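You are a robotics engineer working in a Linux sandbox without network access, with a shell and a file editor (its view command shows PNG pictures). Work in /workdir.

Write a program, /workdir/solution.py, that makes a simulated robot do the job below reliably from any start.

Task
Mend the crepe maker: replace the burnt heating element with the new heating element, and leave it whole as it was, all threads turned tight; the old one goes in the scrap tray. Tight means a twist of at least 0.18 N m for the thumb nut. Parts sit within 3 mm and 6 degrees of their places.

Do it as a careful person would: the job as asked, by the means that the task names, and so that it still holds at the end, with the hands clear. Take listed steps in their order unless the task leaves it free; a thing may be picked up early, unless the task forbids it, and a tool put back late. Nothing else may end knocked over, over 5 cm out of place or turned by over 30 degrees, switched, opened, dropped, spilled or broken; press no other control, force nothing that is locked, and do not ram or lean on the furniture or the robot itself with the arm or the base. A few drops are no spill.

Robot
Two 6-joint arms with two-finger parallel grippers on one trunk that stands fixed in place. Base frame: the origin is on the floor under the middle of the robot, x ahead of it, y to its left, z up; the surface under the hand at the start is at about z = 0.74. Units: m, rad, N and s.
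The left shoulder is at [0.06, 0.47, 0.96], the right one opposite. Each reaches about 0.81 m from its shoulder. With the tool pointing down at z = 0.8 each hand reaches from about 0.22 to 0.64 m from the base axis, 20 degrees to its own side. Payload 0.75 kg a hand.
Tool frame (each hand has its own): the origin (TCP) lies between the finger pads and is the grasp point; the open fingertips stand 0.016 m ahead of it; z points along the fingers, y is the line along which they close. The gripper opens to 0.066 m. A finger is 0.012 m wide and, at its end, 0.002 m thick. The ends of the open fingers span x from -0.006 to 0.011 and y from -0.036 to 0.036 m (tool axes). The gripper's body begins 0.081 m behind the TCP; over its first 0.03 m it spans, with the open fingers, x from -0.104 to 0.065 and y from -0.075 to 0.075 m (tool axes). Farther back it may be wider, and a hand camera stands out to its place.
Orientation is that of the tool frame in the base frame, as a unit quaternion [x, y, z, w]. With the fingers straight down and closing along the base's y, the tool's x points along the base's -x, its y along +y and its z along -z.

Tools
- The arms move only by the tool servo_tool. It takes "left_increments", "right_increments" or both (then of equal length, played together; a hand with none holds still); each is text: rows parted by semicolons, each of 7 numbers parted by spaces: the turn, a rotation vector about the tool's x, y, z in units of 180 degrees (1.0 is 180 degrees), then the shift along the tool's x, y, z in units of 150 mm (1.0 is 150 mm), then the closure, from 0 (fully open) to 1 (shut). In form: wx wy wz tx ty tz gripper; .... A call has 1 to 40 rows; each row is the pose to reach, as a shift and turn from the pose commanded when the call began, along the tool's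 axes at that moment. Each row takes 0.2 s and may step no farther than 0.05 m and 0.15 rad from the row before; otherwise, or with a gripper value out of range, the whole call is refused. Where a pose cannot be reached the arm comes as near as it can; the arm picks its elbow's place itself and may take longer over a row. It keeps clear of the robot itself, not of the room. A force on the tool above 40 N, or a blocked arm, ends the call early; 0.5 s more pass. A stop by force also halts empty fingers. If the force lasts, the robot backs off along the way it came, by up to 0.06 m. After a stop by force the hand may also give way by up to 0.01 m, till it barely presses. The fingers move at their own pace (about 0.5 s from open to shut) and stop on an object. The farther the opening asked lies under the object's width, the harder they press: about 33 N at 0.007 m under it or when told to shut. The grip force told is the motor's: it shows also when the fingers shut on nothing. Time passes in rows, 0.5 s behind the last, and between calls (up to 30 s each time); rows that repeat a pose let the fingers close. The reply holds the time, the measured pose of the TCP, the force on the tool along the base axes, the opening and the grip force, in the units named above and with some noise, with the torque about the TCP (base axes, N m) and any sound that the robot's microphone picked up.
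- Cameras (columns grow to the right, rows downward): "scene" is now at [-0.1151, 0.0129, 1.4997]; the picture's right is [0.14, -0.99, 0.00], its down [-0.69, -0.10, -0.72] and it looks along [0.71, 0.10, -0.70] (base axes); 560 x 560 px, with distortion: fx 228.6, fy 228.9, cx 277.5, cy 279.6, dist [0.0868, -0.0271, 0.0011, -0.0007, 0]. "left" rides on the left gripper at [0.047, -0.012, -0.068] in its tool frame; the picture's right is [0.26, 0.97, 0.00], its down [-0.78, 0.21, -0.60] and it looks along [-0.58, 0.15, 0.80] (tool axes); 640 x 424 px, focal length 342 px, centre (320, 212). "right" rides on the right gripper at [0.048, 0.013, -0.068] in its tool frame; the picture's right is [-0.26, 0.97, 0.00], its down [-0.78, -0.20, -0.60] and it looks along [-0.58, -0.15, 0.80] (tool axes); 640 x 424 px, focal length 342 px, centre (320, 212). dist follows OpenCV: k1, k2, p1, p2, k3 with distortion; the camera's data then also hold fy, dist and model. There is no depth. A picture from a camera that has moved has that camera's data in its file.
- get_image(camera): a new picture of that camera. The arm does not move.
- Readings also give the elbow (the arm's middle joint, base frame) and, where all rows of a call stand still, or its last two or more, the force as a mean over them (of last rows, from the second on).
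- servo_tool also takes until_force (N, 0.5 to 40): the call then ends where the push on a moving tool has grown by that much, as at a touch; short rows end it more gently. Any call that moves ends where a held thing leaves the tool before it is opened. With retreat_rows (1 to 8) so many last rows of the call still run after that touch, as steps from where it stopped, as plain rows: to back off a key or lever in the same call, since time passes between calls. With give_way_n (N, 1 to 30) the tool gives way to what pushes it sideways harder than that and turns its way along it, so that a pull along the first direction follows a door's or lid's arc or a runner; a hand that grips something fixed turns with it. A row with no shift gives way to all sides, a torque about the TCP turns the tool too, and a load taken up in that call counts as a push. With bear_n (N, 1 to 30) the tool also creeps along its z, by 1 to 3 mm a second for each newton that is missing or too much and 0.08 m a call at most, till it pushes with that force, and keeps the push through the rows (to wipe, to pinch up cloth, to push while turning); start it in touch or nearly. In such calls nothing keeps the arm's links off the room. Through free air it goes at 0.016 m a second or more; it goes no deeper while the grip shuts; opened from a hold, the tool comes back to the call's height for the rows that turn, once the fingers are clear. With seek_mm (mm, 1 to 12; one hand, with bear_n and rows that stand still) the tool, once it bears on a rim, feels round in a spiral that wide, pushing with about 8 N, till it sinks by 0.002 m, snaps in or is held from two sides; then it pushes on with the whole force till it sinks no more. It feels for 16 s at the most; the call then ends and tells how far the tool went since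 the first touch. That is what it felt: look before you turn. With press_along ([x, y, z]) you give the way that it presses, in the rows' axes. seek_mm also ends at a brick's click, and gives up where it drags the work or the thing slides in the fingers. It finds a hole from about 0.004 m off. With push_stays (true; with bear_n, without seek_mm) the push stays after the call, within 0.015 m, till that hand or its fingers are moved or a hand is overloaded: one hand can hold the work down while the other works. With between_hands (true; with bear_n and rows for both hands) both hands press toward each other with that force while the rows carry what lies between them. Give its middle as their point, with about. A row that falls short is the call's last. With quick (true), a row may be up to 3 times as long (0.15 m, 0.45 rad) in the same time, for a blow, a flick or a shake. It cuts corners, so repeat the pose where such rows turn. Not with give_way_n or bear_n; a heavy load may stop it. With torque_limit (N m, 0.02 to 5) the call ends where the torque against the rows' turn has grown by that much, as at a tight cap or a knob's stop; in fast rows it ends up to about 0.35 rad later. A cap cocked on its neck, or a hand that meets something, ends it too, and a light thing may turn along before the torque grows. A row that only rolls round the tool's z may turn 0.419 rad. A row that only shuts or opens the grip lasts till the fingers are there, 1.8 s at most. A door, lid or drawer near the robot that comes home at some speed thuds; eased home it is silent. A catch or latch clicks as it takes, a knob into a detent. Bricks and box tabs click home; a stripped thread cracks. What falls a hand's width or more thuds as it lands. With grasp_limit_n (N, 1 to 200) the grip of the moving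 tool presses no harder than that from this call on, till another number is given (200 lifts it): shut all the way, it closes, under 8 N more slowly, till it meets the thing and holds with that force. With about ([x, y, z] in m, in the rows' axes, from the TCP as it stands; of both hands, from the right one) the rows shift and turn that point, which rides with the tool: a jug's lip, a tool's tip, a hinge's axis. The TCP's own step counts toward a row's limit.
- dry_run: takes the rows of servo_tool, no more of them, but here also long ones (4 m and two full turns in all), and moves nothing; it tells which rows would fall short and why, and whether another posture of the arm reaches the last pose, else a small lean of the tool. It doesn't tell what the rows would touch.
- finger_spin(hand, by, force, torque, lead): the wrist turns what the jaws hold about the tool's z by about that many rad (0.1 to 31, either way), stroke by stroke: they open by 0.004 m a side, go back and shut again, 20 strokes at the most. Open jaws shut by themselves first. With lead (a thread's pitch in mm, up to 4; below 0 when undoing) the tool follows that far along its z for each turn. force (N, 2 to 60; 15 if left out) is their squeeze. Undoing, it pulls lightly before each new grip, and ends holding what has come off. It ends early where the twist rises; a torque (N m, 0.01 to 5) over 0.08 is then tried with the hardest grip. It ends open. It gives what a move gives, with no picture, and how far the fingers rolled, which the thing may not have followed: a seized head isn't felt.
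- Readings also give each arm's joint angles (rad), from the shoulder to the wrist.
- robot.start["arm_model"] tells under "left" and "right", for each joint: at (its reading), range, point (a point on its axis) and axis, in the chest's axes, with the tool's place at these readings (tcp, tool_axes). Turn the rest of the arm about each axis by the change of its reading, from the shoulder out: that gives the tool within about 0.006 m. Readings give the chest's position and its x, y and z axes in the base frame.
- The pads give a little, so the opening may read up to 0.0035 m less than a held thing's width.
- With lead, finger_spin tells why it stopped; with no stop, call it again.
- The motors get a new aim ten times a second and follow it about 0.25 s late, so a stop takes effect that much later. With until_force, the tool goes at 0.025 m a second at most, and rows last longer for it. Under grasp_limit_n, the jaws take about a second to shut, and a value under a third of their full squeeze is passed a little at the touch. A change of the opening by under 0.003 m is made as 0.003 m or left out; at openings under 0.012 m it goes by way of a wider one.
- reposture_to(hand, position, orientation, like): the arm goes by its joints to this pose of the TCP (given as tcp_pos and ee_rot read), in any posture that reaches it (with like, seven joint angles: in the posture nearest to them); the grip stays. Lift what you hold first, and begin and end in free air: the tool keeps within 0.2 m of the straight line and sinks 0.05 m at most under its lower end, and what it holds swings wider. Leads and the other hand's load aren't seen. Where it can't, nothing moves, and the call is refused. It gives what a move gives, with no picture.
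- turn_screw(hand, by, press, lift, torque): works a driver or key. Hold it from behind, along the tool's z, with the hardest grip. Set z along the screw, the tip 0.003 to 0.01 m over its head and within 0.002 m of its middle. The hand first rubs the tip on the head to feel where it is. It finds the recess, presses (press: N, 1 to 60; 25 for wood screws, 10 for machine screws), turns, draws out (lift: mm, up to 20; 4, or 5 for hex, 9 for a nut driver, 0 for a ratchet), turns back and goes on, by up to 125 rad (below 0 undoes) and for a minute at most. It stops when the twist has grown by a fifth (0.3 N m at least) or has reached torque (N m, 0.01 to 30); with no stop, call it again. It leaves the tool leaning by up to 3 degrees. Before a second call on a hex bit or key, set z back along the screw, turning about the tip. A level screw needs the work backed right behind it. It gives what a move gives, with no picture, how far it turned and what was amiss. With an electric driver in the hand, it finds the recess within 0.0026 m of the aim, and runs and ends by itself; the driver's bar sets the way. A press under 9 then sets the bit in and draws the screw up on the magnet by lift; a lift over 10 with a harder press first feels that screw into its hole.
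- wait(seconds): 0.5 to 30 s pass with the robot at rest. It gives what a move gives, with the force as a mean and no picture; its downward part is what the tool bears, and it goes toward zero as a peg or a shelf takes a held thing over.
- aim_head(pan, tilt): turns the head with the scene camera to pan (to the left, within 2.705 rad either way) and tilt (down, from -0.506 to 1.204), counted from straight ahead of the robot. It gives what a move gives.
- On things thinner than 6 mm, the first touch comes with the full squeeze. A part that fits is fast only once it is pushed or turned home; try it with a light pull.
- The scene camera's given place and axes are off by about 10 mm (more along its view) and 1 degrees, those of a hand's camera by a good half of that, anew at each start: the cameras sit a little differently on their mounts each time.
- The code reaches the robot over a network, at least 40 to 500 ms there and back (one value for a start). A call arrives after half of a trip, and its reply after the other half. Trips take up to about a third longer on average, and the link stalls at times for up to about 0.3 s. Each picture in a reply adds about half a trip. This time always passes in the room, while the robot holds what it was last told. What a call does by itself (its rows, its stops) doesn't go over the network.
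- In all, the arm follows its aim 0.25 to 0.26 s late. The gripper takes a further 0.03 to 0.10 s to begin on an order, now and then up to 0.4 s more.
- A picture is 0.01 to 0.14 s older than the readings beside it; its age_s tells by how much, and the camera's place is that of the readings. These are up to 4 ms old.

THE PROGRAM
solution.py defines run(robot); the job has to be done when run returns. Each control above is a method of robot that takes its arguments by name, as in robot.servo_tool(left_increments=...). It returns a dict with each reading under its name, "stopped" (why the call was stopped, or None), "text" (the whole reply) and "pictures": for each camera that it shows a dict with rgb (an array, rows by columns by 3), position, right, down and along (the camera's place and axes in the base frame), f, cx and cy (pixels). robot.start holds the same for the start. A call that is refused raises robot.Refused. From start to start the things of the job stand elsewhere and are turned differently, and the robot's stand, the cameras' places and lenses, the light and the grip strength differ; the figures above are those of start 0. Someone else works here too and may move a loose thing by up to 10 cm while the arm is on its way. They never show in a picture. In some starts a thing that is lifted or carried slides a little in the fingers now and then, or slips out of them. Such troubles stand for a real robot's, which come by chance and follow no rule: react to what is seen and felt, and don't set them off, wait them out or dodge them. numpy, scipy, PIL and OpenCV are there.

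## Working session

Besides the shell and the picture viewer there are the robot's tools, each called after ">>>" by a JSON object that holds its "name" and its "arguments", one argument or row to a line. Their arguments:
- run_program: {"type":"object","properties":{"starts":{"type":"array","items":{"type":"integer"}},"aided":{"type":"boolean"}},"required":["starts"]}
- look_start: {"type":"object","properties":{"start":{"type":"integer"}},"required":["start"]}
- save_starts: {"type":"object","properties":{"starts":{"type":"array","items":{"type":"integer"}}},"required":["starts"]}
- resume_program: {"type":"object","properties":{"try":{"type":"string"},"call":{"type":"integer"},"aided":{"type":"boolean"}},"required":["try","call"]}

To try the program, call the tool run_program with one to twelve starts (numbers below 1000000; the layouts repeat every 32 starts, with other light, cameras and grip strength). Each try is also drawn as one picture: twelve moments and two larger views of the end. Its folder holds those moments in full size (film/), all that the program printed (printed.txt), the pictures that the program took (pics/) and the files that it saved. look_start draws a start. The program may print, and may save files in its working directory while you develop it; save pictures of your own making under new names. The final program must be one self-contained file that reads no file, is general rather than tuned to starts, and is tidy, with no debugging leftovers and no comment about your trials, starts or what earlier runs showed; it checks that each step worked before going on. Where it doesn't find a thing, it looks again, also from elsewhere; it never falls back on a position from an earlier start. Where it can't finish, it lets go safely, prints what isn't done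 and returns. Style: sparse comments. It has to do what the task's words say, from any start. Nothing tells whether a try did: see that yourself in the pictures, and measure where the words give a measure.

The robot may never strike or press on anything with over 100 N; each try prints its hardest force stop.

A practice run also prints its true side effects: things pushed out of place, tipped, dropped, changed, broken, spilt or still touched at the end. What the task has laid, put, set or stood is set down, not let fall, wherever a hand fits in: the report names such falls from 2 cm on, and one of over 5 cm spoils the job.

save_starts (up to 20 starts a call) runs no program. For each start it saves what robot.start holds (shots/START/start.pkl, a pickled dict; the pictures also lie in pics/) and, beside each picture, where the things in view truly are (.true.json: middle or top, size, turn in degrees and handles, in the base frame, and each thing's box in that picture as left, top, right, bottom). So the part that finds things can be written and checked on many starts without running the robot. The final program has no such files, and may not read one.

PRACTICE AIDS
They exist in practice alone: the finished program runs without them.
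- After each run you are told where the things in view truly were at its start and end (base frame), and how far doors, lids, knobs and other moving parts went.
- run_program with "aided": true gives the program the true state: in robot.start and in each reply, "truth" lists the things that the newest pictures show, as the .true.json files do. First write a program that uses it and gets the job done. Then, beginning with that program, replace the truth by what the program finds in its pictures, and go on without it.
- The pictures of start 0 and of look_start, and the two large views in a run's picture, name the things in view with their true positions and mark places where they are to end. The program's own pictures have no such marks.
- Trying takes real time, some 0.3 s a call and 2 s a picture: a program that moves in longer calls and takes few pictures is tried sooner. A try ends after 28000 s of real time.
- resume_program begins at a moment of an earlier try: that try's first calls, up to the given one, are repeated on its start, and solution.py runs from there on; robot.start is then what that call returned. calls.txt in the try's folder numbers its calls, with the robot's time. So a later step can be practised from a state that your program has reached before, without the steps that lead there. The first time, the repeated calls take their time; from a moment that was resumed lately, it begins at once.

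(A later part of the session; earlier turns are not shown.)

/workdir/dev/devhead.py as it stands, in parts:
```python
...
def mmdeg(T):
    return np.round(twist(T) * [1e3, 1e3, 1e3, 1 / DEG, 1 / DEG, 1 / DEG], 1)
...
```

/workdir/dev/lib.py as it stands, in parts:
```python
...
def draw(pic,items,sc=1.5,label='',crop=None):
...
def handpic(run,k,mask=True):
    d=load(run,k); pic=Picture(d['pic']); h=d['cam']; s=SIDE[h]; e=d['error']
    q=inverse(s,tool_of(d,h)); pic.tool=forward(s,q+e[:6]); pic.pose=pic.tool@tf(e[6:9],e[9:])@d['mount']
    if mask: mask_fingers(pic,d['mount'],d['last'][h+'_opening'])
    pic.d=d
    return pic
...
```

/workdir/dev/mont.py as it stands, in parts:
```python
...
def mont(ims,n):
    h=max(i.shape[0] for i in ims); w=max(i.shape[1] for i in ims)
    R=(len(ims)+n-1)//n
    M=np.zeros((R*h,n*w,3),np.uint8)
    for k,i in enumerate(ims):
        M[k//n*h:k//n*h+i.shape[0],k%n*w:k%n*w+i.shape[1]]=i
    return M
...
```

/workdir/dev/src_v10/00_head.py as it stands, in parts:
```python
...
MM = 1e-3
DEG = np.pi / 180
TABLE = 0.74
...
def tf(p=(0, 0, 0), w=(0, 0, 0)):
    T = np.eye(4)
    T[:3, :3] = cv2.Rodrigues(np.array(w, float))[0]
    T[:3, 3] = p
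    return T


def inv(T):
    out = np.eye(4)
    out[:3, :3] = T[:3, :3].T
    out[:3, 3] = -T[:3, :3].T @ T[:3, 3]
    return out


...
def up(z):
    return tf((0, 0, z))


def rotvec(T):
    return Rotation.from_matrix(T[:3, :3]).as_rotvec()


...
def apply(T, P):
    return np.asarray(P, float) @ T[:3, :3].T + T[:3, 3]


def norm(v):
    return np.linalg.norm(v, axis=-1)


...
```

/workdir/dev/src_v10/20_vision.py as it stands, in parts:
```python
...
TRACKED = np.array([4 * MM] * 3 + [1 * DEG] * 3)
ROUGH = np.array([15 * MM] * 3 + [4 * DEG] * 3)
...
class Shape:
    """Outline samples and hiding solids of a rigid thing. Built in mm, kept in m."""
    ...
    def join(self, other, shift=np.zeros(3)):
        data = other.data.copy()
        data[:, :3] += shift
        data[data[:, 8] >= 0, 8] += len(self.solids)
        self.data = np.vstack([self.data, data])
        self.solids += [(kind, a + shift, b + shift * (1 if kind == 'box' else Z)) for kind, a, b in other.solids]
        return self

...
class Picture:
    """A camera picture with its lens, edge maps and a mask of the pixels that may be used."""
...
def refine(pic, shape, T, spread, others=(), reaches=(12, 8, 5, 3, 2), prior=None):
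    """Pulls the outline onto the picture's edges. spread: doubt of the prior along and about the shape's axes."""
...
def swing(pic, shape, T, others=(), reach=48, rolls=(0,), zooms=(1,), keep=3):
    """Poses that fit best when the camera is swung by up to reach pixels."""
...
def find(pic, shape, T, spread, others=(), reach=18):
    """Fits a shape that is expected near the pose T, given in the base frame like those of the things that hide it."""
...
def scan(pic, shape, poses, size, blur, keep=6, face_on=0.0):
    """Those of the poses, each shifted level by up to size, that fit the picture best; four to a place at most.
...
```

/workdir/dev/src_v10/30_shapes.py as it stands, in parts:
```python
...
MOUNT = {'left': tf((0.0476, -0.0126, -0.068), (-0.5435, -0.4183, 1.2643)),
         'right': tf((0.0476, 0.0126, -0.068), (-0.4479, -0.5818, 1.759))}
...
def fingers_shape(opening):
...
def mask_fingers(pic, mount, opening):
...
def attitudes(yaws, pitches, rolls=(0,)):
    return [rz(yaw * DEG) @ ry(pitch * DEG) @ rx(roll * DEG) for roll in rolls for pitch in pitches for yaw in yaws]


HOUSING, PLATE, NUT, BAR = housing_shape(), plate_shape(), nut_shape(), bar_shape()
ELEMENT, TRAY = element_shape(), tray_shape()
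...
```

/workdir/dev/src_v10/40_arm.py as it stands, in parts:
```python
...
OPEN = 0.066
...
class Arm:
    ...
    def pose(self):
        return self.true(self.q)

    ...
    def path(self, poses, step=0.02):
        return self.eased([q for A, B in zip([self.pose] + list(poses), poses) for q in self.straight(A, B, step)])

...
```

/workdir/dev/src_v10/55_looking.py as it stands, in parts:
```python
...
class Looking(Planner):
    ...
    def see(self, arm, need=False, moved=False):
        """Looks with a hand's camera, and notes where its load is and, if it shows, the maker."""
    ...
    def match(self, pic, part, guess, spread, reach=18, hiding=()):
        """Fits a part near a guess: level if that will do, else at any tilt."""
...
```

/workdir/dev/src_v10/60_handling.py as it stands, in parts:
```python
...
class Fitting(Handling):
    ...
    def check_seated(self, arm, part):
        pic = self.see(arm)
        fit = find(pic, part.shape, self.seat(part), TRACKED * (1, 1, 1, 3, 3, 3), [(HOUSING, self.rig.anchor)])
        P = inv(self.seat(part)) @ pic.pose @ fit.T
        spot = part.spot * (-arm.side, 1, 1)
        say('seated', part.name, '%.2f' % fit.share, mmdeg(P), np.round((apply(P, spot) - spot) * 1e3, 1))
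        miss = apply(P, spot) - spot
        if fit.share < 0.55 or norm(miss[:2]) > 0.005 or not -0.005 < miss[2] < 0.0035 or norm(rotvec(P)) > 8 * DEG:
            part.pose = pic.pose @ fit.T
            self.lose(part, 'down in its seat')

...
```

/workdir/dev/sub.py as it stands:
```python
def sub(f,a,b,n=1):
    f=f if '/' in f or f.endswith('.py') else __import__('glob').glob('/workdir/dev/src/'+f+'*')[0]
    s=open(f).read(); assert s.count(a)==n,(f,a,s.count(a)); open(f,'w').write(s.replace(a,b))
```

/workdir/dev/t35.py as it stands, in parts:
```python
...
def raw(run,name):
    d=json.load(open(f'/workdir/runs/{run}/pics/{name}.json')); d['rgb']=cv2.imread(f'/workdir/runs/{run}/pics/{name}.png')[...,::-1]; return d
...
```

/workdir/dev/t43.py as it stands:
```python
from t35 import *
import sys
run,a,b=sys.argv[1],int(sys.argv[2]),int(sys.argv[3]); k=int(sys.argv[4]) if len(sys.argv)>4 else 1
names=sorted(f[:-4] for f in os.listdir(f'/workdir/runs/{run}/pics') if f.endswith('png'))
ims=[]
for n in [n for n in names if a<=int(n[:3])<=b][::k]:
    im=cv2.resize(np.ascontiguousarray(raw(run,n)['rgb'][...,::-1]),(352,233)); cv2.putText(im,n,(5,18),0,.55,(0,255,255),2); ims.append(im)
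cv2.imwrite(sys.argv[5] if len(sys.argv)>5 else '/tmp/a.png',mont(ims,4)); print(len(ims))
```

View /tmp/c.png

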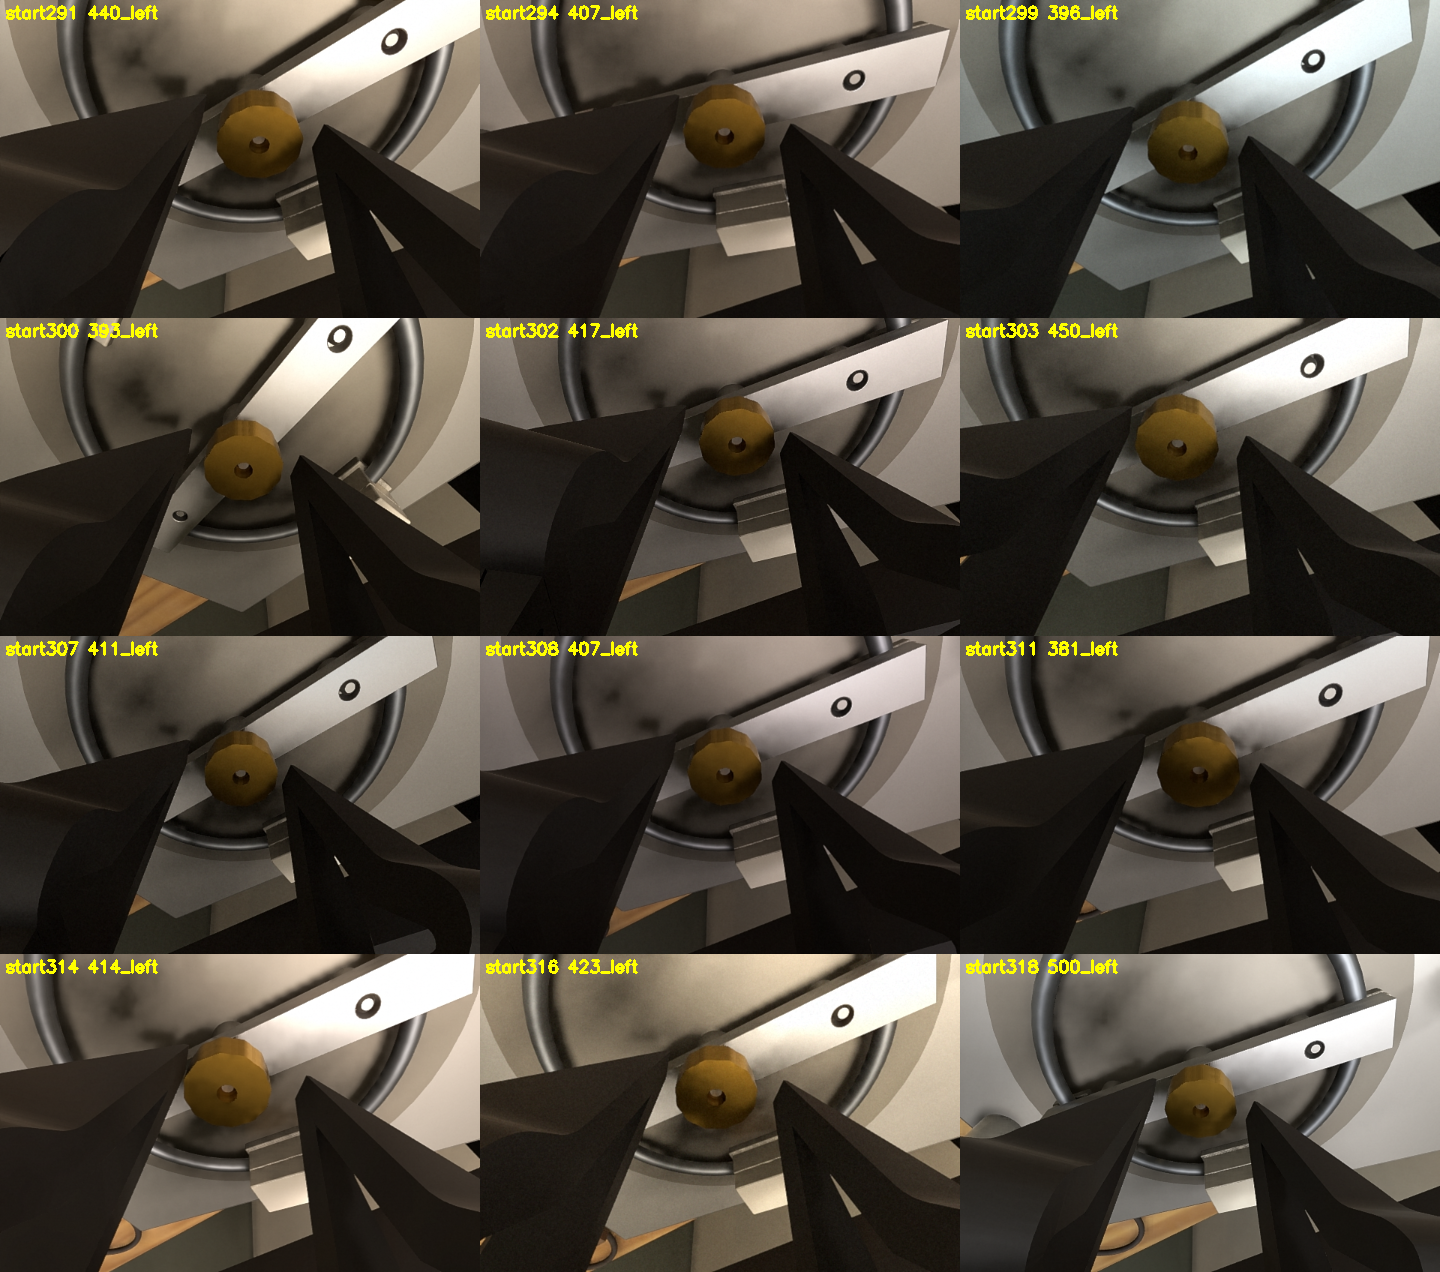

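View /tmp/b.png

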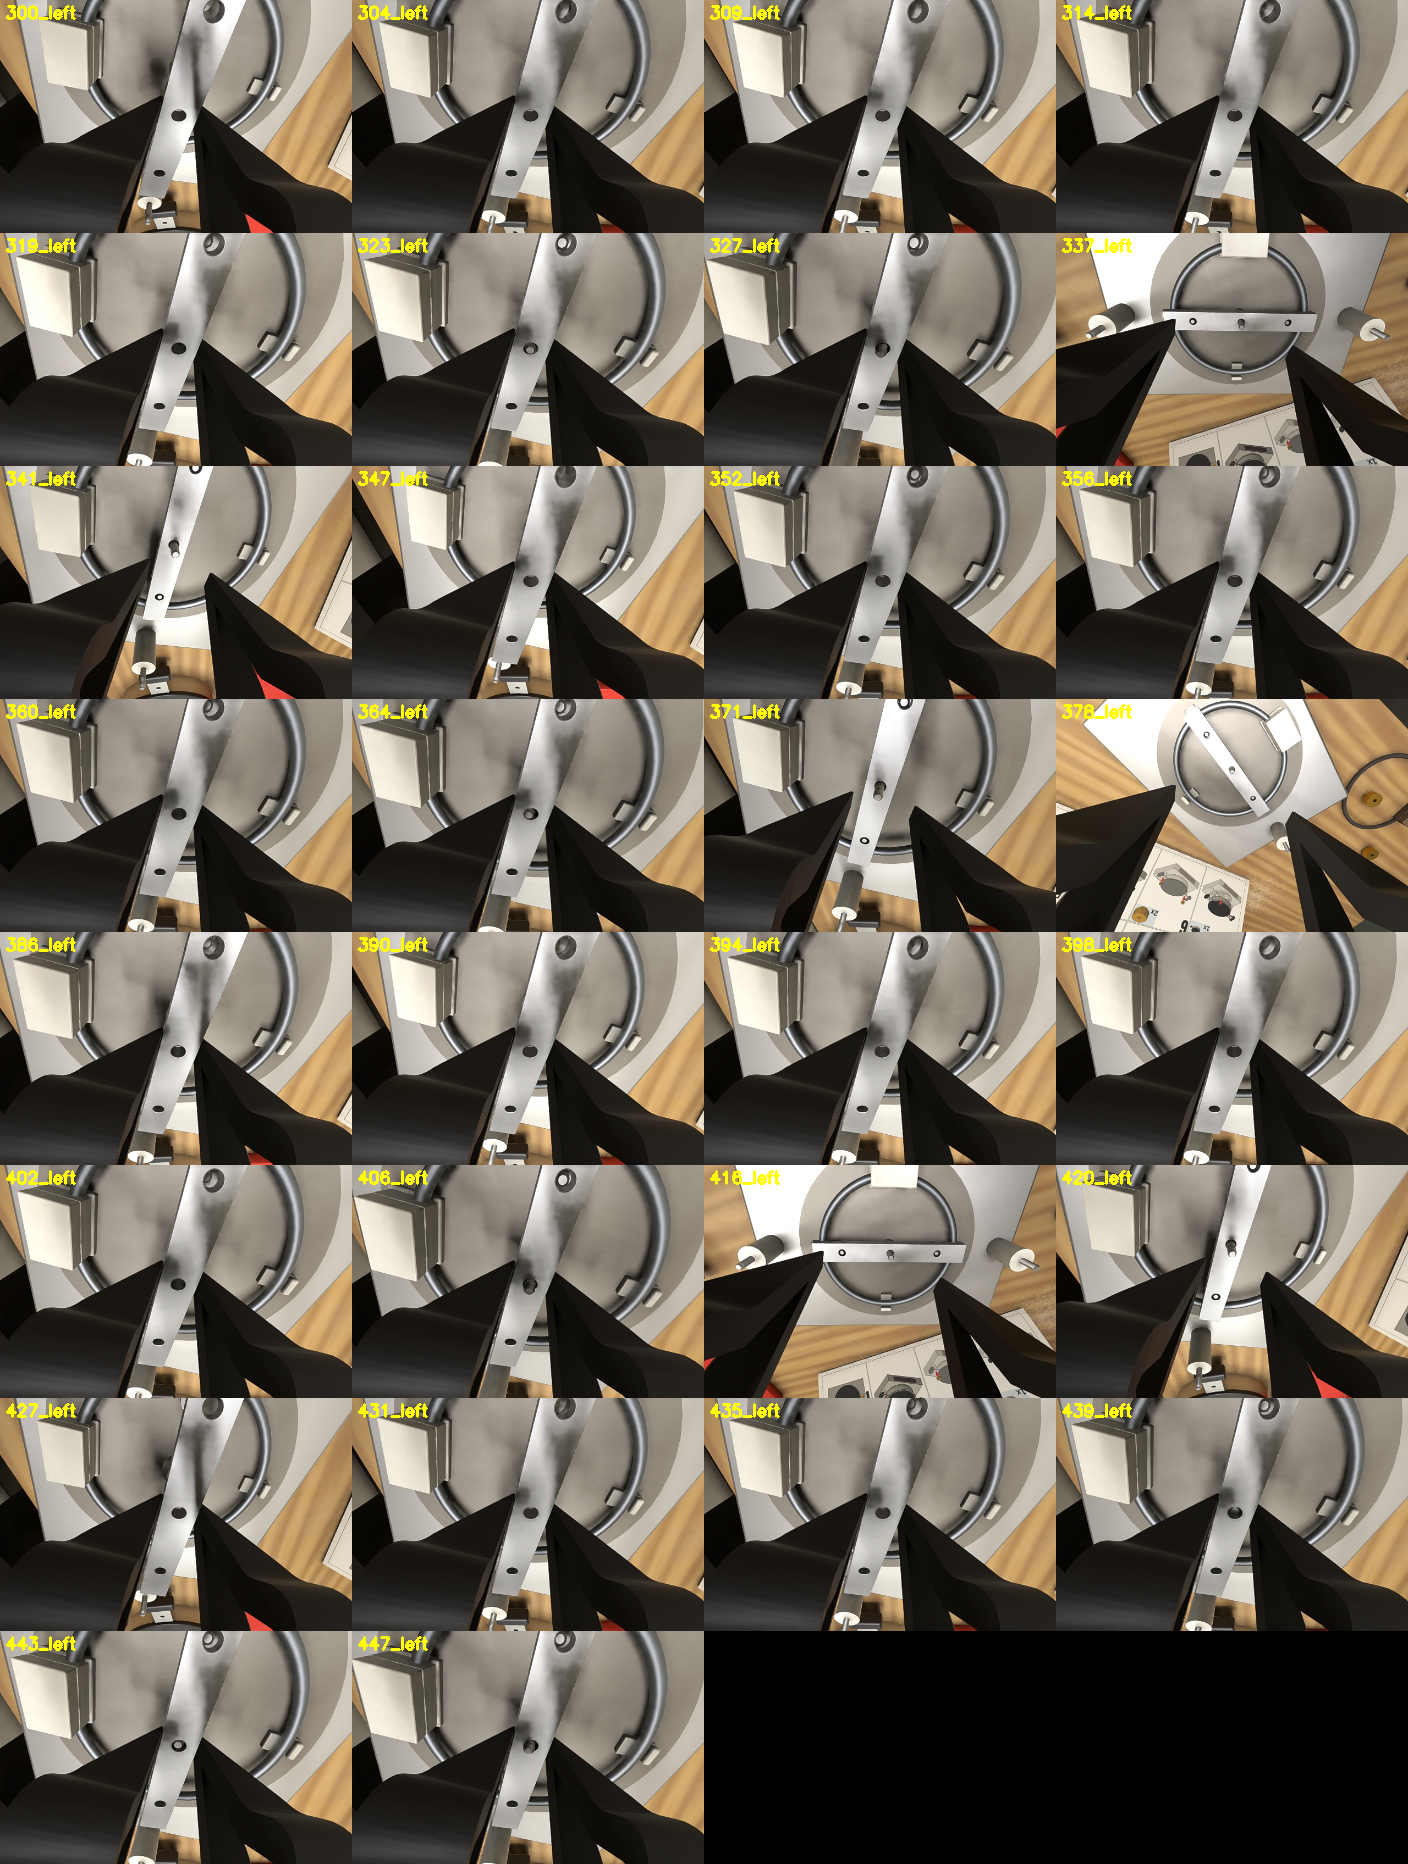

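```bash
cd /workdir/dev; cat lib.py | head -60; grep -n "TRACKED\b.*=\|^LYING\|^HELD\|^ROUGH\|^LOOSE\|^FIXED" src/*; grep -n "^BAR" -A8 src/30_shapes.py; ls /workdir/runs/029_start318/pics | grep png | sed -n '1,12p' | tr '\n' ' '; ls /workdir/runs/029_start318/pics | grep png | awk -F_ '$1>322 && $1<456' | tr '\n' ' '; grep -h "seated clamp" /workdir/runs/0{17,18,19,20}*/log.txt | cut -c1-150
```

```text
import glob, pickle, json, sys, os, time
sys.path.insert(0,'/workdir/dev')
from mont import mont
for _f in sorted(glob.glob('/workdir/dev/src/*.py')): exec(compile(open(_f).read(),_f,'exec'))
np.set_printoptions(precision=4, suppress=True, linewidth=200)
def load(run,k):
    d=pickle.load(open(f'/workdir/runs/{run}/v{k:03d}.pkl','rb'))
    if d['pic']['rgb'].ndim<3: d['pic']['rgb']=cv2.imdecode(d['pic']['rgb'],1)
    return d
log=say=lambda *a:None
def mmdeg(T): return np.round(twist(T) * [1e3, 1e3, 1e3, 1 / DEG, 1 / DEG, 1 / DEG], 1)
def draw(pic,items,sc=1.5,label='',crop=None):
    im=(255*(pic.rgb[...,::-1]/255.)**0.7).astype(np.uint8)
    im=cv2.resize(im,None,fx=sc,fy=sc,interpolation=cv2.INTER_CUBIC)
    for it in items:
        shape,T,col=it[:3]
        uv=outline(pic,shape,T,it[3] if len(it)>3 else ())[2]
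        for u in uv: cv2.circle(im,tuple(np.round(((u+.5)*sc-.5)*16).astype(int)),10,col,-1,cv2.LINE_AA,4)
    if crop is not None: im=im[int(crop[1]*sc):int(crop[3]*sc),int(crop[0]*sc):int(crop[2]*sc)].copy()
    cv2.putText(im,label,(3,14),0,0.5,(0,255,255),1)
    return im
def tool_of(d,h): return tf(d['last'][h+'_tcp_pos'],Rotation.from_quat(d['last'][h+'_ee_rot']).as_rotvec())
def handpic(run,k,mask=True):
    d=load(run,k); pic=Picture(d['pic']); h=d['cam']; s=SIDE[h]; e=d['error']
    q=inverse(s,tool_of(d,h)); pic.tool=forward(s,q+e[:6]); pic.pose=pic.tool@tf(e[6:9],e[9:])@d['mount']
    if mask: mask_fingers(pic,d['mount'],d['last'][h+'_opening'])
    pic.d=d
    return pic
def npics(run): return len(glob.glob(f'/workdir/runs/{run}/v*.pkl'))
def state(run,n): return pickle.load(open(f'/workdir/runs/{run}/state_{n}.pkl','rb'))
def moves(run):
    out=[]
    with open(f'/workdir/runs/{run}/moves.pkl','rb') as f:
        try:
            while True: out.append(pickle.load(f))
        except EOFError: return out
def plot(series,title='',size=(460,300)):
    im=np.full((size[1],size[0],3),255,np.uint8); al=np.vstack([np.c_[x,y] for x,y in series]); lo,hi=np.nanmin(al,0),np.nanmax(al,0)+1e-9
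    P=lambda x,y:(int(10+(x-lo[0])/(hi[0]-lo[0])*(size[0]-20)),int(size[1]-10-(y-lo[1])/(hi[1]-lo[1])*(size[1]-30)))
    cv2.line(im,P(lo[0],0),P(hi[0],0),(200,200,200));cv2.line(im,P(0,lo[1]),P(0,hi[1]),(200,200,200))
    for (x,y),c in zip(series,((200,0,0),(0,0,220),(0,150,0),(0,150,200))):
        for a,b in zip(x,y):
            if np.isfinite(a+b): cv2.circle(im,P(a,b),2,c,-1)
    cv2.putText(im,'%s x %.3g..%.3g y %.3g..%.3g'%(title,lo[0],hi[0],lo[1],hi[1]),(3,14),0,.45,(0,0,0)); return im
src/20_vision.py:6:TRACKED = np.array([4 * MM] * 3 + [1 * DEG] * 3)
src/20_vision.py:7:ROUGH = np.array([15 * MM] * 3 + [4 * DEG] * 3)
src/20_vision.py:9:LYING = np.array([8 * MM, 8 * MM, 3 * MM, 0.7 * DEG, 0.7 * DEG, 5 * DEG])
src/20_vision.py:10:HELD = np.array([3 * MM] * 3 + [4 * DEG] * 3)
src/20_vision.py:11:LOOSE = np.array([10 * MM] * 3 + [12 * DEG] * 3)
src/20_vision.py:12:FIXED = np.full(6, 1e-5)
000_left.png 000_right.png 000_scene.png 003_left.png 006_left.png 009_right.png 011_right.png 015_scene.png 018_left.png 020_left.png 023_left.png 028_right.png 323_left.png 325_left.png 327_left.png 332_left.png 337_left.png 339_left.png 341_left.png 345_left.png 347_left.png 350_left.png 352_left.png 354_left.png 356_left.png 358_left.png 360_left.png 362_left.png 364_left.png 366_left.png 371_left.png 375_left.png 378_left.png 380_left.png 386_left.png 388_left.png 390_left.png 392_left.png 394_left.png 396_left.png 398_left.png 400_left.png 402_left.png 404_left.png 406_left.png 412_left.png 416_left.png 418_left.png 420_left.png 424_left.png 427_left.png 429_left.png 431_left.png 433_left.png 435_left.png 437_left.png 439_left.png 441_left.png 443_left.png 445_left.png 447_left.png 452_left.png 454_left.png ** seated clamp bar 0.99 [ 0.1  0.1 -0.6 -0.4 -0.8  0.2] [ 0.   0.1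 -0.6]
** seated clamp bar 0.94 [ 1.1  0.5 -2.2  1.2 -0.4  0.1] [ 1.1  0.4 -2.2]
** seated clamp bar 0.98 [ 1.7  1.  -2.4  4.4 -0.8 -0.1] [ 1.7  0.8 -2.4]
** seated clamp bar 0.96 [ 2.5  1.2 -2.5  5.  -0.4 -0.1] [ 2.5  1.  -2.5]
** seated clamp bar 0.99 [-0.1 -0.5 -1.6 -0.1 -0.8 -0.1] [-0.2 -0.5 -1.6]
** seated clamp bar 0.99 [ 0.2 -0.1 -1.7 -1.  -0.8  0.4] [ 0.2 -0.1 -1.7]
** seated clamp bar 1.00 [ 0.1 -0.4 -1.3  0.5 -0.5 -0.1] [ 0.1 -0.4 -1.3]
** seated clamp bar 1.00 [ 0.2 -0.  -1.4 -0.1 -0.5  0.3] [ 0.2 -0.  -1.4]
** seated clamp bar 1.00 [-0.4 -0.1 -1.1 -1.6 -0.5  0.1] [-0.4 -0.1 -1.1]
** seated clamp bar 0.89 [-1.   0.4  2.1  4.2  1.7  0.8] [-0.9  0.1  2.1]
** seated clamp bar 0.99 [ 0.2 -0.7 -0.5 -1.5 -0.7  0.6] [ 0.1 -0.6 -0.5]
** seated clamp bar 0.97 [ 0.5  0.3  0.4  0.1 -0.   0.3] [0.5 0.3 0.4]
** seated clamp bar 0.99 [ 0.3 -0.1 -1.6 -0.8 -0.7  0. ] [ 0.3 -0.  -1.6]
** seated clamp bar 1.00 [-0.3  0.6 -1.1  0.9 -0.7 -0. ] [-0.3  0.5 -1.1]
** seated clamp bar 0.99 [-0.2  0.2 -0.4 -0.3 -0.2 -0. ] [-0.2  0.2 -0.4]
** seated clamp bar 0.91 [-0.3 -0.3 -0.7 -0.4 -0.3 -0.6] [-0.3 -0.3 -0.7]
** seated clamp bar 0.99 [-0.1 -0.3 -1.5 -0.6 -1.  -0.3] [-0.2 -0.3 -1.5]
** seated clamp bar 1.00 [ 0.6  0.5 -1.4  0.1 -0.7 -0.1] [ 0.5  0.5 -1.4]
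** seated clamp bar 1.00 [ 1.2 -0.5 -1.7 -1.1 -0.9  0.1] [ 1.2 -0.5 -1.7]
** seated clamp bar 0.98 [ 0.4 -0.2 -1.3 -0.1 -0.3 -0.2] [ 0.4 -0.2 -1.3]
** seated clamp bar 0.99 [ 0.3  0.1 -0.8  0.3 -0.4 -0.3] [ 0.3  0.1 -0.8]
** seated clamp bar 1.00 [-0.2 -0.6 -1.  -1.  -0.6  0.2] [-0.3 -0.5 -1. ]
** seated clamp bar 0.99 [-0.1 -0.2 -0.8 -0.2 -0.5 -0.2] [-0.1 -0.2 -0.8]
** seated clamp bar 1.00 [-0.6 -0.5 -1.1 -0.7 -0.5 -0.2] [-0.6 -0.4 -1.1]
** seated clamp bar 0.98 [ 2.7  1.7 -3.   6.3 -0.5 -0. ] [ 2.6  1.4 -3. ]
** seated clamp bar 1.00 [ 0.1  0.  -0.6  0.4 -0.5  0.2] [ 0.1  0.  -0.6]
** seated clamp bar 1.00 [ 0.1 -0.5 -1.2 -1.1 -0.5  0.1] [ 0.1 -0.4 -1.2]
** seated clamp bar 1.00 [ 0.4  0.  -1.5  0.3 -0.8 -0.2] [ 0.4  0.  -1.5]
** seated clamp bar 0.97 [-0.5 -0.4  0.   1.2  0.1  0.5] [-0.5 -0.4  0. ]
** seated clamp bar 0.99 [-0.  -0.3 -0.9 -0.2 -0.5  0.1] [-0.1 -0.3 -0.9]
** seated clamp bar 0.99 [-0.3 -0.2 -0.3  0.4 -0.1  0.2] [-0.3 -0.2 -0.3]
** seated clamp bar 0.86 [ 6.7 -0.9 -0.8 -2.8 -0.7  0.3] [ 6.6 -0.7 -0.8]
** seated clamp bar 1.00 [-0.1 -0.7 -0.9 -1.8 -0.5  0.2] [-0.1 -0.6 -0.9]
** seated clamp bar 1.00 [ 0.1 -0.4 -1.3 -0.1 -0.6  0.2] [ 0.1 -0.4 -1.3]
** seated clamp bar 0.97 [ 0.2 -0.1 -0.4 -0.3 -0.4 -0.1] [ 0.2 -0.  -0.4]
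** seated clamp bar 0.99 [-1.8  0.1  0.2  0.6 -0.6  0.2] [-1.9  0.1  0.2]
** seated clamp bar 0.99 [ 0.6 -0.5 -0.8 -1.2 -0.5  0.2] [ 0.6 -0.5 -0.8]
** seated clamp bar 0.98 [-0.1 -1.  -1.1 -1.8 -0.6  0.1] [-0.1 -0.9 -1.1]
** seated clamp bar 0.99 [ 1.6  1.  -1.7  0.4 -0.7  0. ] [ 1.6  0.9 -1.7]
** seated clamp bar 1.00 [-0.4 -1.3 -0.3 -1.7  0.   0.2] [-0.4 -1.2 -0.3]
** seated clamp bar 1.00 [ 0.2 -0.1 -1.5 -1.4 -1.  -0.1] [ 0.2 -0.1 -1.5]
** seated clamp bar 0.94 [ 0.1 -0.2 -0.9 -0.7 -0.4  0.2] [ 0.  -0.2 -0.9]
** seated clamp bar 1.00 [ 0.6 -0.4 -0.9 -0.7 -0.5 -0.1] [ 0.6 -0.4 -0.9]
** seated clamp bar 1.00 [-0.5  0.  -0.8  0.1 -0.5  0.2] [-0.6  0.  -0.8]
** seated clamp bar 0.99 [-0.   0.1 -1.7 -0.  -0.9  0.1] [-0.1  0.1 -1.7]
```

```bash
cd /workdir/dev; grep -n "BAR" src/30_shapes.py; cat > t44.py <<'E'
from t35 import *
def mnt(run,names,side='left'):
    prior, spread = inv(MOUNT[side]), np.array([6 * MM] * 3 + [0.4 * DEG] * 3); stiff = np.diag(spread ** -2)
    for opening,n in zip((OPEN,.036),names):
        pic,shape=Picture(raw(run,n)),fingers_shape(opening)
        starts = [T for z in range(-21, 22, 3) for T in swing(pic, shape, up(z * MM) @ prior, reach=80, keep=1)] if opening == OPEN else [prior]
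        fit = max((refine(pic, shape, T, stiff, prior=prior) for T in starts), key=lambda f: f.count); prior, stiff = fit.T, stiff + fit.info
    return inv(prior)
MK=Shape().join(HOUSING); MK.join(ELEMENT,np.array((0,0,.066))); MK.join(BAR,np.array((0,0,.0744)))
def maker(pic,near):
    poses=[tf((*near,TABLE))@A for A in attitudes(range(-130,-60,7),[0])]
    return max((find(pic,MK,T,ROUGH,reach=84) for T in scan(pic,MK,poses,.08,5)),key=lambda f:f.count)
if __name__=='__main__':
  ims=[]
  for run,names,near in (('029_start318',(332,371,412,452),(.41,.225)),('028_start263',(346,395),(.47,.235))):
    L=sorted(f[:-4] for f in os.listdir(f'/workdir/runs/{run}/pics') if f.endswith('left.png')); m=mnt(run,L[1:3])
    for n in names:
        pic=Picture(raw(run,f'{n}_left')); mask_fingers(pic,m,.0365)
        f=maker(pic,near); M=pic.pose@f.T; seat=M@up(.0744)
        fit = find(pic, BAR, seat, TRACKED * (1, 1, 1, 3, 3, 3), [(HOUSING, M)])
        f2=refine(pic,BAR,inv(pic.pose)@seat,TRACKED*.3,[(HOUSING,f.T)])
        print(run,n,'maker %.2f %d'%(f.share,f.count),'bar %.2f %d'%(fit.share,fit.count),mmdeg(inv(seat)@pic.pose@fit.T),'tight %.2f %d'%(f2.share,f2.count),mmdeg(inv(seat)@pic.pose@f2.T))
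        ims.append(draw(pic,[(BAR,inv(pic.pose)@seat,(0,255,0)),(BAR,fit.T,(0,0,255))],1.1,str(n)))
  cv2.imwrite('/tmp/a.png',mont(ims,2))
E
python3 t44.py
```

```text
134:HOUSING, PLATE, NUT, BAR = housing_shape(), plate_shape(), nut_shape(), bar_shape()
140:MIDDLES = {NUT: 12.2 * MM * Z, BAR: 5 * MM * Z, ELEMENT: 4.2 * MM * Z, PLATE: 33 * MM * Z, TRAY: 11 * MM * Z}
141:RESTS = {NUT: attitudes([0], (0, 46, 90, 180)), BAR: attitudes([0], [0], (0, 90)),
145:             BAR: attitudes(range(0, 180, 8), (0, -22, 22, -45, 45), (0, 90)),
029_start318 332 maker 0.92 1135 bar 0.83 255 [ 6.9 -0.7 -0.6 -2.5 -1.  -0.2] tight 1.00 211 [-0.2 -0.3 -0.8 -0.  -0.2 -0.2]
029_start318 371 maker 0.96 1156 bar 0.86 262 [ 5.7 -0.5 -0.6 -2.5 -1.2  0. ] tight 1.00 212 [-0.2 -0.1 -0.9 -0.  -0.3  0. ]
029_start318 412 maker 0.98 1183 bar 0.86 261 [ 7.  -0.5 -0.8 -2.2 -0.9 -0. ] tight 1.00 217 [ 0.1 -0.1 -0.9 -0.  -0.3  0. ]
029_start318 452 maker 0.94 1228 bar 0.99 287 [-0.1 -0.4 -1.  -1.6 -0.5  0.2] tight 1.00 290 [-0.2 -0.3 -0.5 -0.4 -0.1  0.2]
028_start263 346 maker 0.97 673 bar 0.90 239 [ 5.7 -0.4 -0.9 -2.4 -0.8  0.1] tight 0.99 186 [ 0.3 -0.  -1.  -0.  -0.2  0.1]
028_start263 395 maker 0.98 741 bar 0.99 252 [ 1.4 -0.  -1.3 -0.5 -0.5  0.1] tight 0.98 252 [ 1.4 -0.  -1.  -0.1 -0.2  0.1]
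```

View /tmp/a.png

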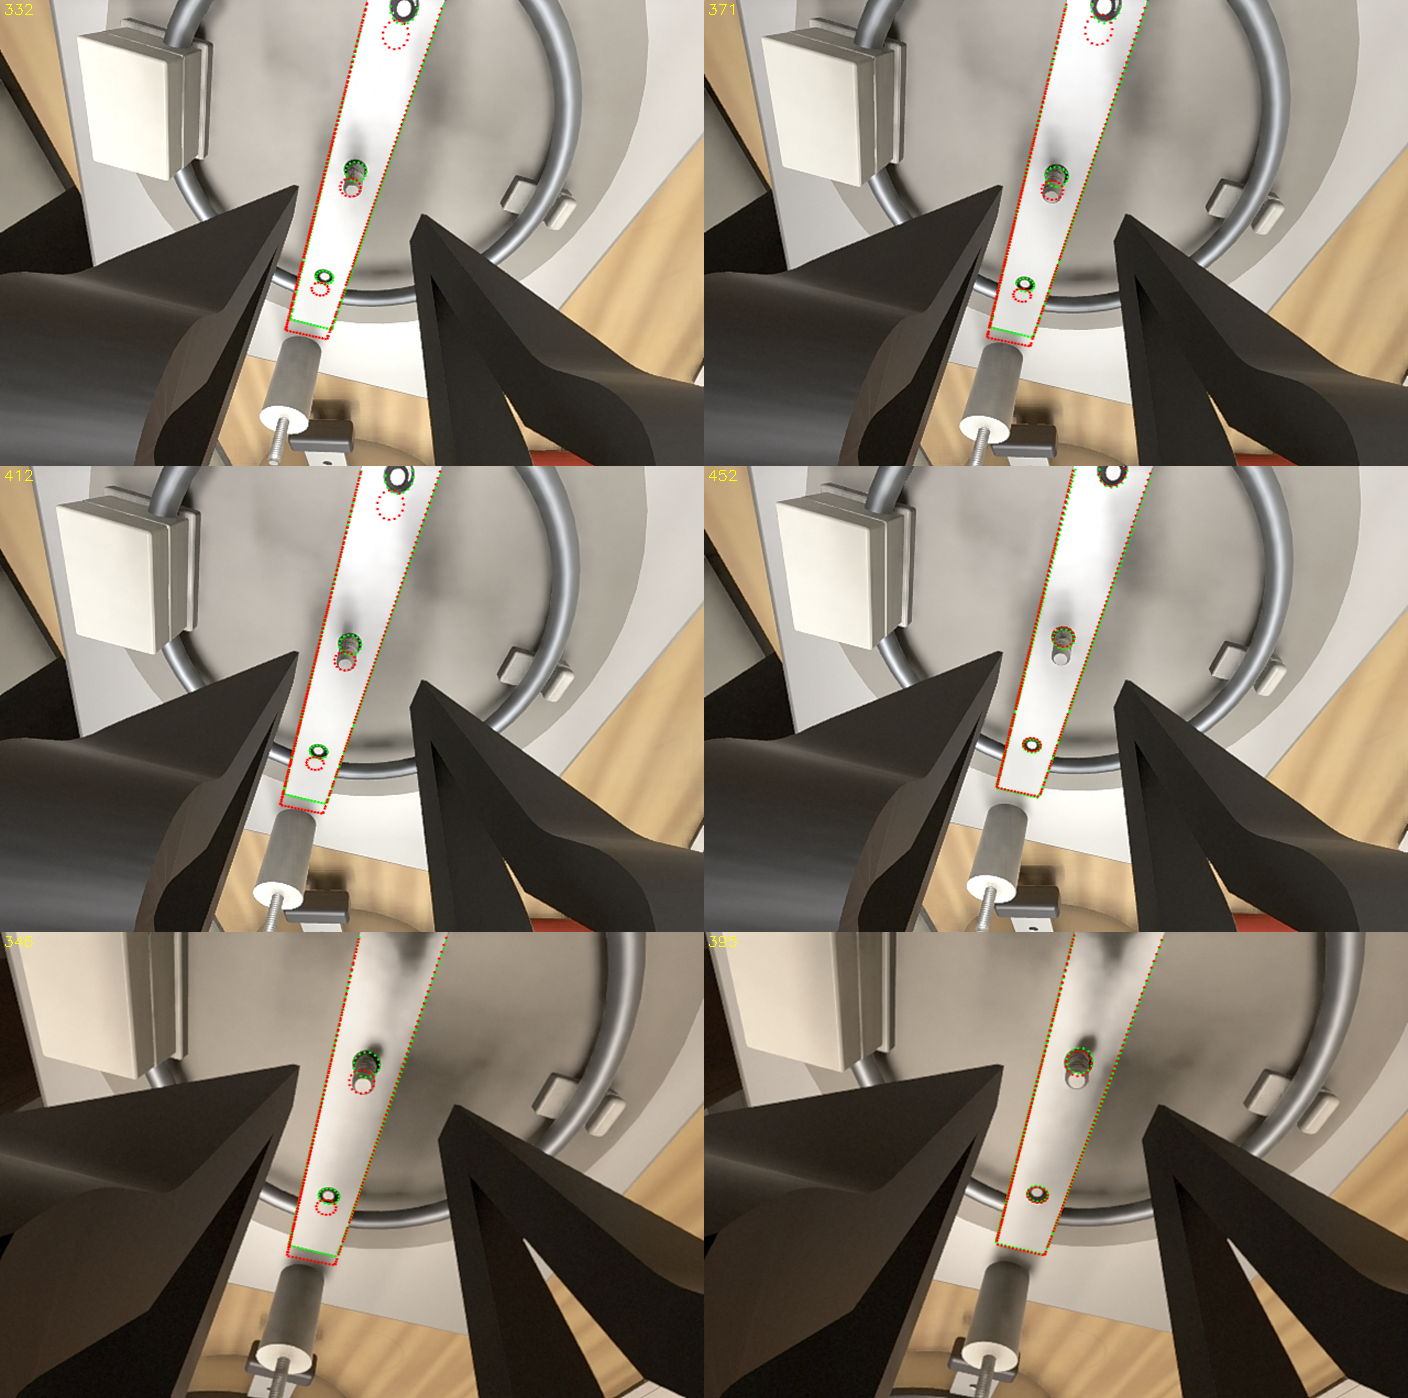

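```bash
cd /workdir/dev; ls /workdir/runs/029_start300/pics | grep png | awk -F_ '$1>392 && $1<600' | sed 's/.png//' | tr '\n' ' '; python3 t43.py 029_start300 396 580 3 /tmp/b.png
```

```text
393_left 396_right 399_right 403_left 405_left 413_left 414_right 416_left 417_right 419_left 420_right 422_left 423_right 425_left 426_right 429_left 430_right 432_left 433_right 435_left 436_right 439_left 440_right 443_left 444_right 446_left 447_right 449_left 450_right 452_left 453_right 455_left 456_right 458_left 459_right 462_left 463_right 467_left 468_right 470_left 471_right 473_left 474_right 476_left 477_right 479_left 480_right 482_left 483_right 486_left 487_right 490_left 491_right 493_left 494_right 496_left 497_right 499_left 500_right 502_left 503_right 505_left 506_right 509_left 510_right 513_left 514_right 516_left 517_right 521_left 522_right 541_left 543_left 546_right 548_right 555_left 557_left 564_left 565_right 567_left 568_right 570_left 571_right 573_left 574_right 576_left 577_right 579_left 580_right 582_left 583_right 585_left 586_right 589_left 590_right 593_left 594_right 596_left 597_right 599_left 30
```

View /tmp/b.png

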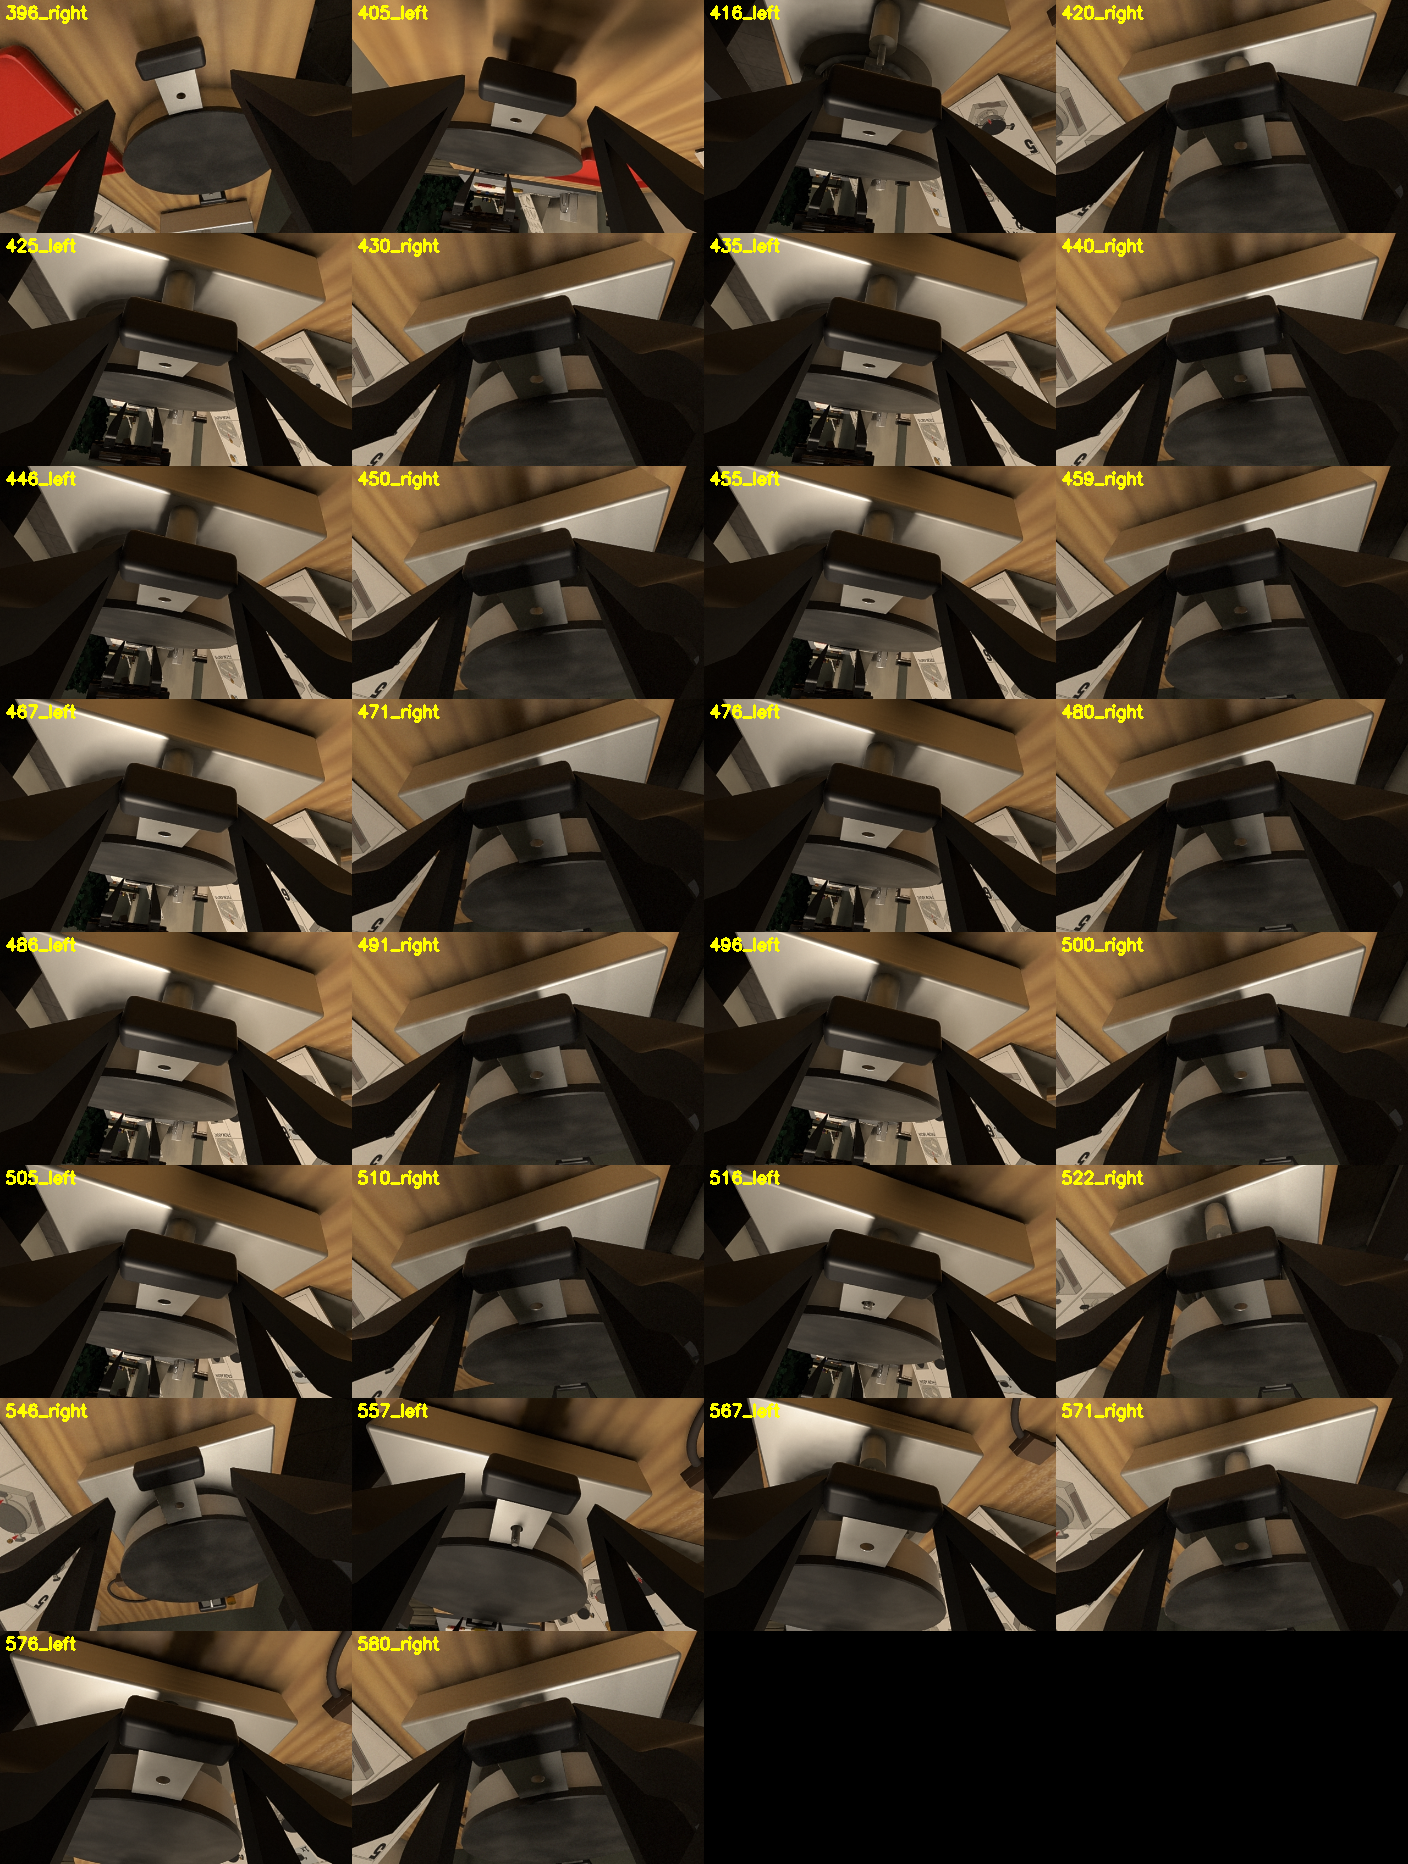

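```bash
cd /workdir/dev; cat > /tmp/e.py <<'E'
from sub import sub
sub('60','''        pic = self.see(arm)
        fit = find(pic, part.shape, self.seat(part), TRACKED * (1, 1, 1, 3, 3, 3), [(HOUSING, self.rig.anchor)])
        P = inv(self.seat(part)) @ pic.pose @ fit.T
''','''        pic = self.see(arm)
        seat, M, back = self.seat(part), self.rig.anchor, inv(pic.pose)
        fit = refine(pic, part.shape, back @ seat, 0.3 * TRACKED, [(HOUSING, back @ M)])
        if fit.share < 0.97:
            fit = find(pic, part.shape, seat, TRACKED * (1, 1, 1, 3, 3, 3), [(HOUSING, M)])
        P = inv(seat) @ pic.pose @ fit.T
''')
E
python3 - < /tmp/e.py; cat > t45.py <<'E'
from t44 import *
import re
def verdict(pic,shape,seat,M,spot,new):
    back=inv(pic.pose); fit=refine(pic,shape,back@seat,.3*TRACKED,[(HOUSING,back@M)]) if new else None
    if not new or fit.share<.97: fit=find(pic,shape,seat,TRACKED*(1,1,1,3,3,3),[(HOUSING,M)])
    P=inv(seat)@pic.pose@fit.T; miss=apply(P,spot)-spot
    return not(fit.share < 0.55 or norm(miss[:2]) > 0.005 or not -0.005 < miss[2] < 0.0035 or norm(rotvec(P)) > 8 * DEG)
cases=[]
for run,names,near in (('029_start318',(332,371,412,452),(.41,.225)),('028_start263',(346,395),(.47,.235))):
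    L=sorted(f[:-4] for f in os.listdir(f'/workdir/runs/{run}/pics') if f.endswith('left.png')); m=mnt(run,L[1:3])
    for n in names:
        pic=Picture(raw(run,f'{n}_left')); mask_fingers(pic,m,.0365); M=pic.pose@maker(pic,near).T; cases.append(('bar',pic,BAR,M,M@up(.0744),np.array([0,0,.003])))
for d in sorted(glob.glob('/workdir/runs/0[12][09]_*'))[-24:]:
    run=os.path.basename(d); k=None
    if not os.path.exists(d+'/log.txt'): continue
    for l in open(d+'/log.txt'):
        m=re.match(r'#\d+ pic (\d+)',l)
        if m: k=int(m[1])
        m=re.match(r'\*\* seated (clamp bar|new element)',l)
        if m:
            pic=handpic(run,k); bar=m[1]=='clamp bar'; M=pic.pose@find(pic,HOUSING,pic.d['anchor'],TRACKED).T
            cases.append(('bar',pic,BAR,M,M@up(.0744),np.array([0,0,.003])) if bar else ('el',pic,ELEMENT,M,M@up(.066),np.array([0,-.075,.011])))
for name,D in (('seated',np.eye(4)),('6 mm high',up(-.006)),('11 mm high',up(-.011)),('8 mm along',tf((.008,0,0))),('8 mm back',tf((-.008,0,0))),('7 mm across',tf((0,.007,0)))):
    for kind in('bar','el'):
        C=[c for c in cases if c[0]==kind]
        print(name,kind,len(C),'accepted old/new',[sum(verdict(p,s,seat@D,M,spot,new) for _,p,s,M,seat,spot in C) for new in(0,1)])
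E
time python3 t45.py
```

```text
seated bar 17 accepted old/new [13, 17]
seated el 11 accepted old/new [11, 11]
6 mm high bar 17 accepted old/new [0, 0]
6 mm high el 11 accepted old/new [0, 0]
11 mm high bar 17 accepted old/new [0, 0]
11 mm high el 11 accepted old/new [0, 0]
8 mm along bar 17 accepted old/new [4, 4]
8 mm along el 11 accepted old/new [0, 0]
8 mm back bar 17 accepted old/new [1, 1]
8 mm back el 11 accepted old/new [1, 1]
7 mm across bar 17 accepted old/new [0, 0]
7 mm across el 11 accepted old/new [0, 0]
real	1m48.248s
user	2m49.783s
sys	0m5.938s
```

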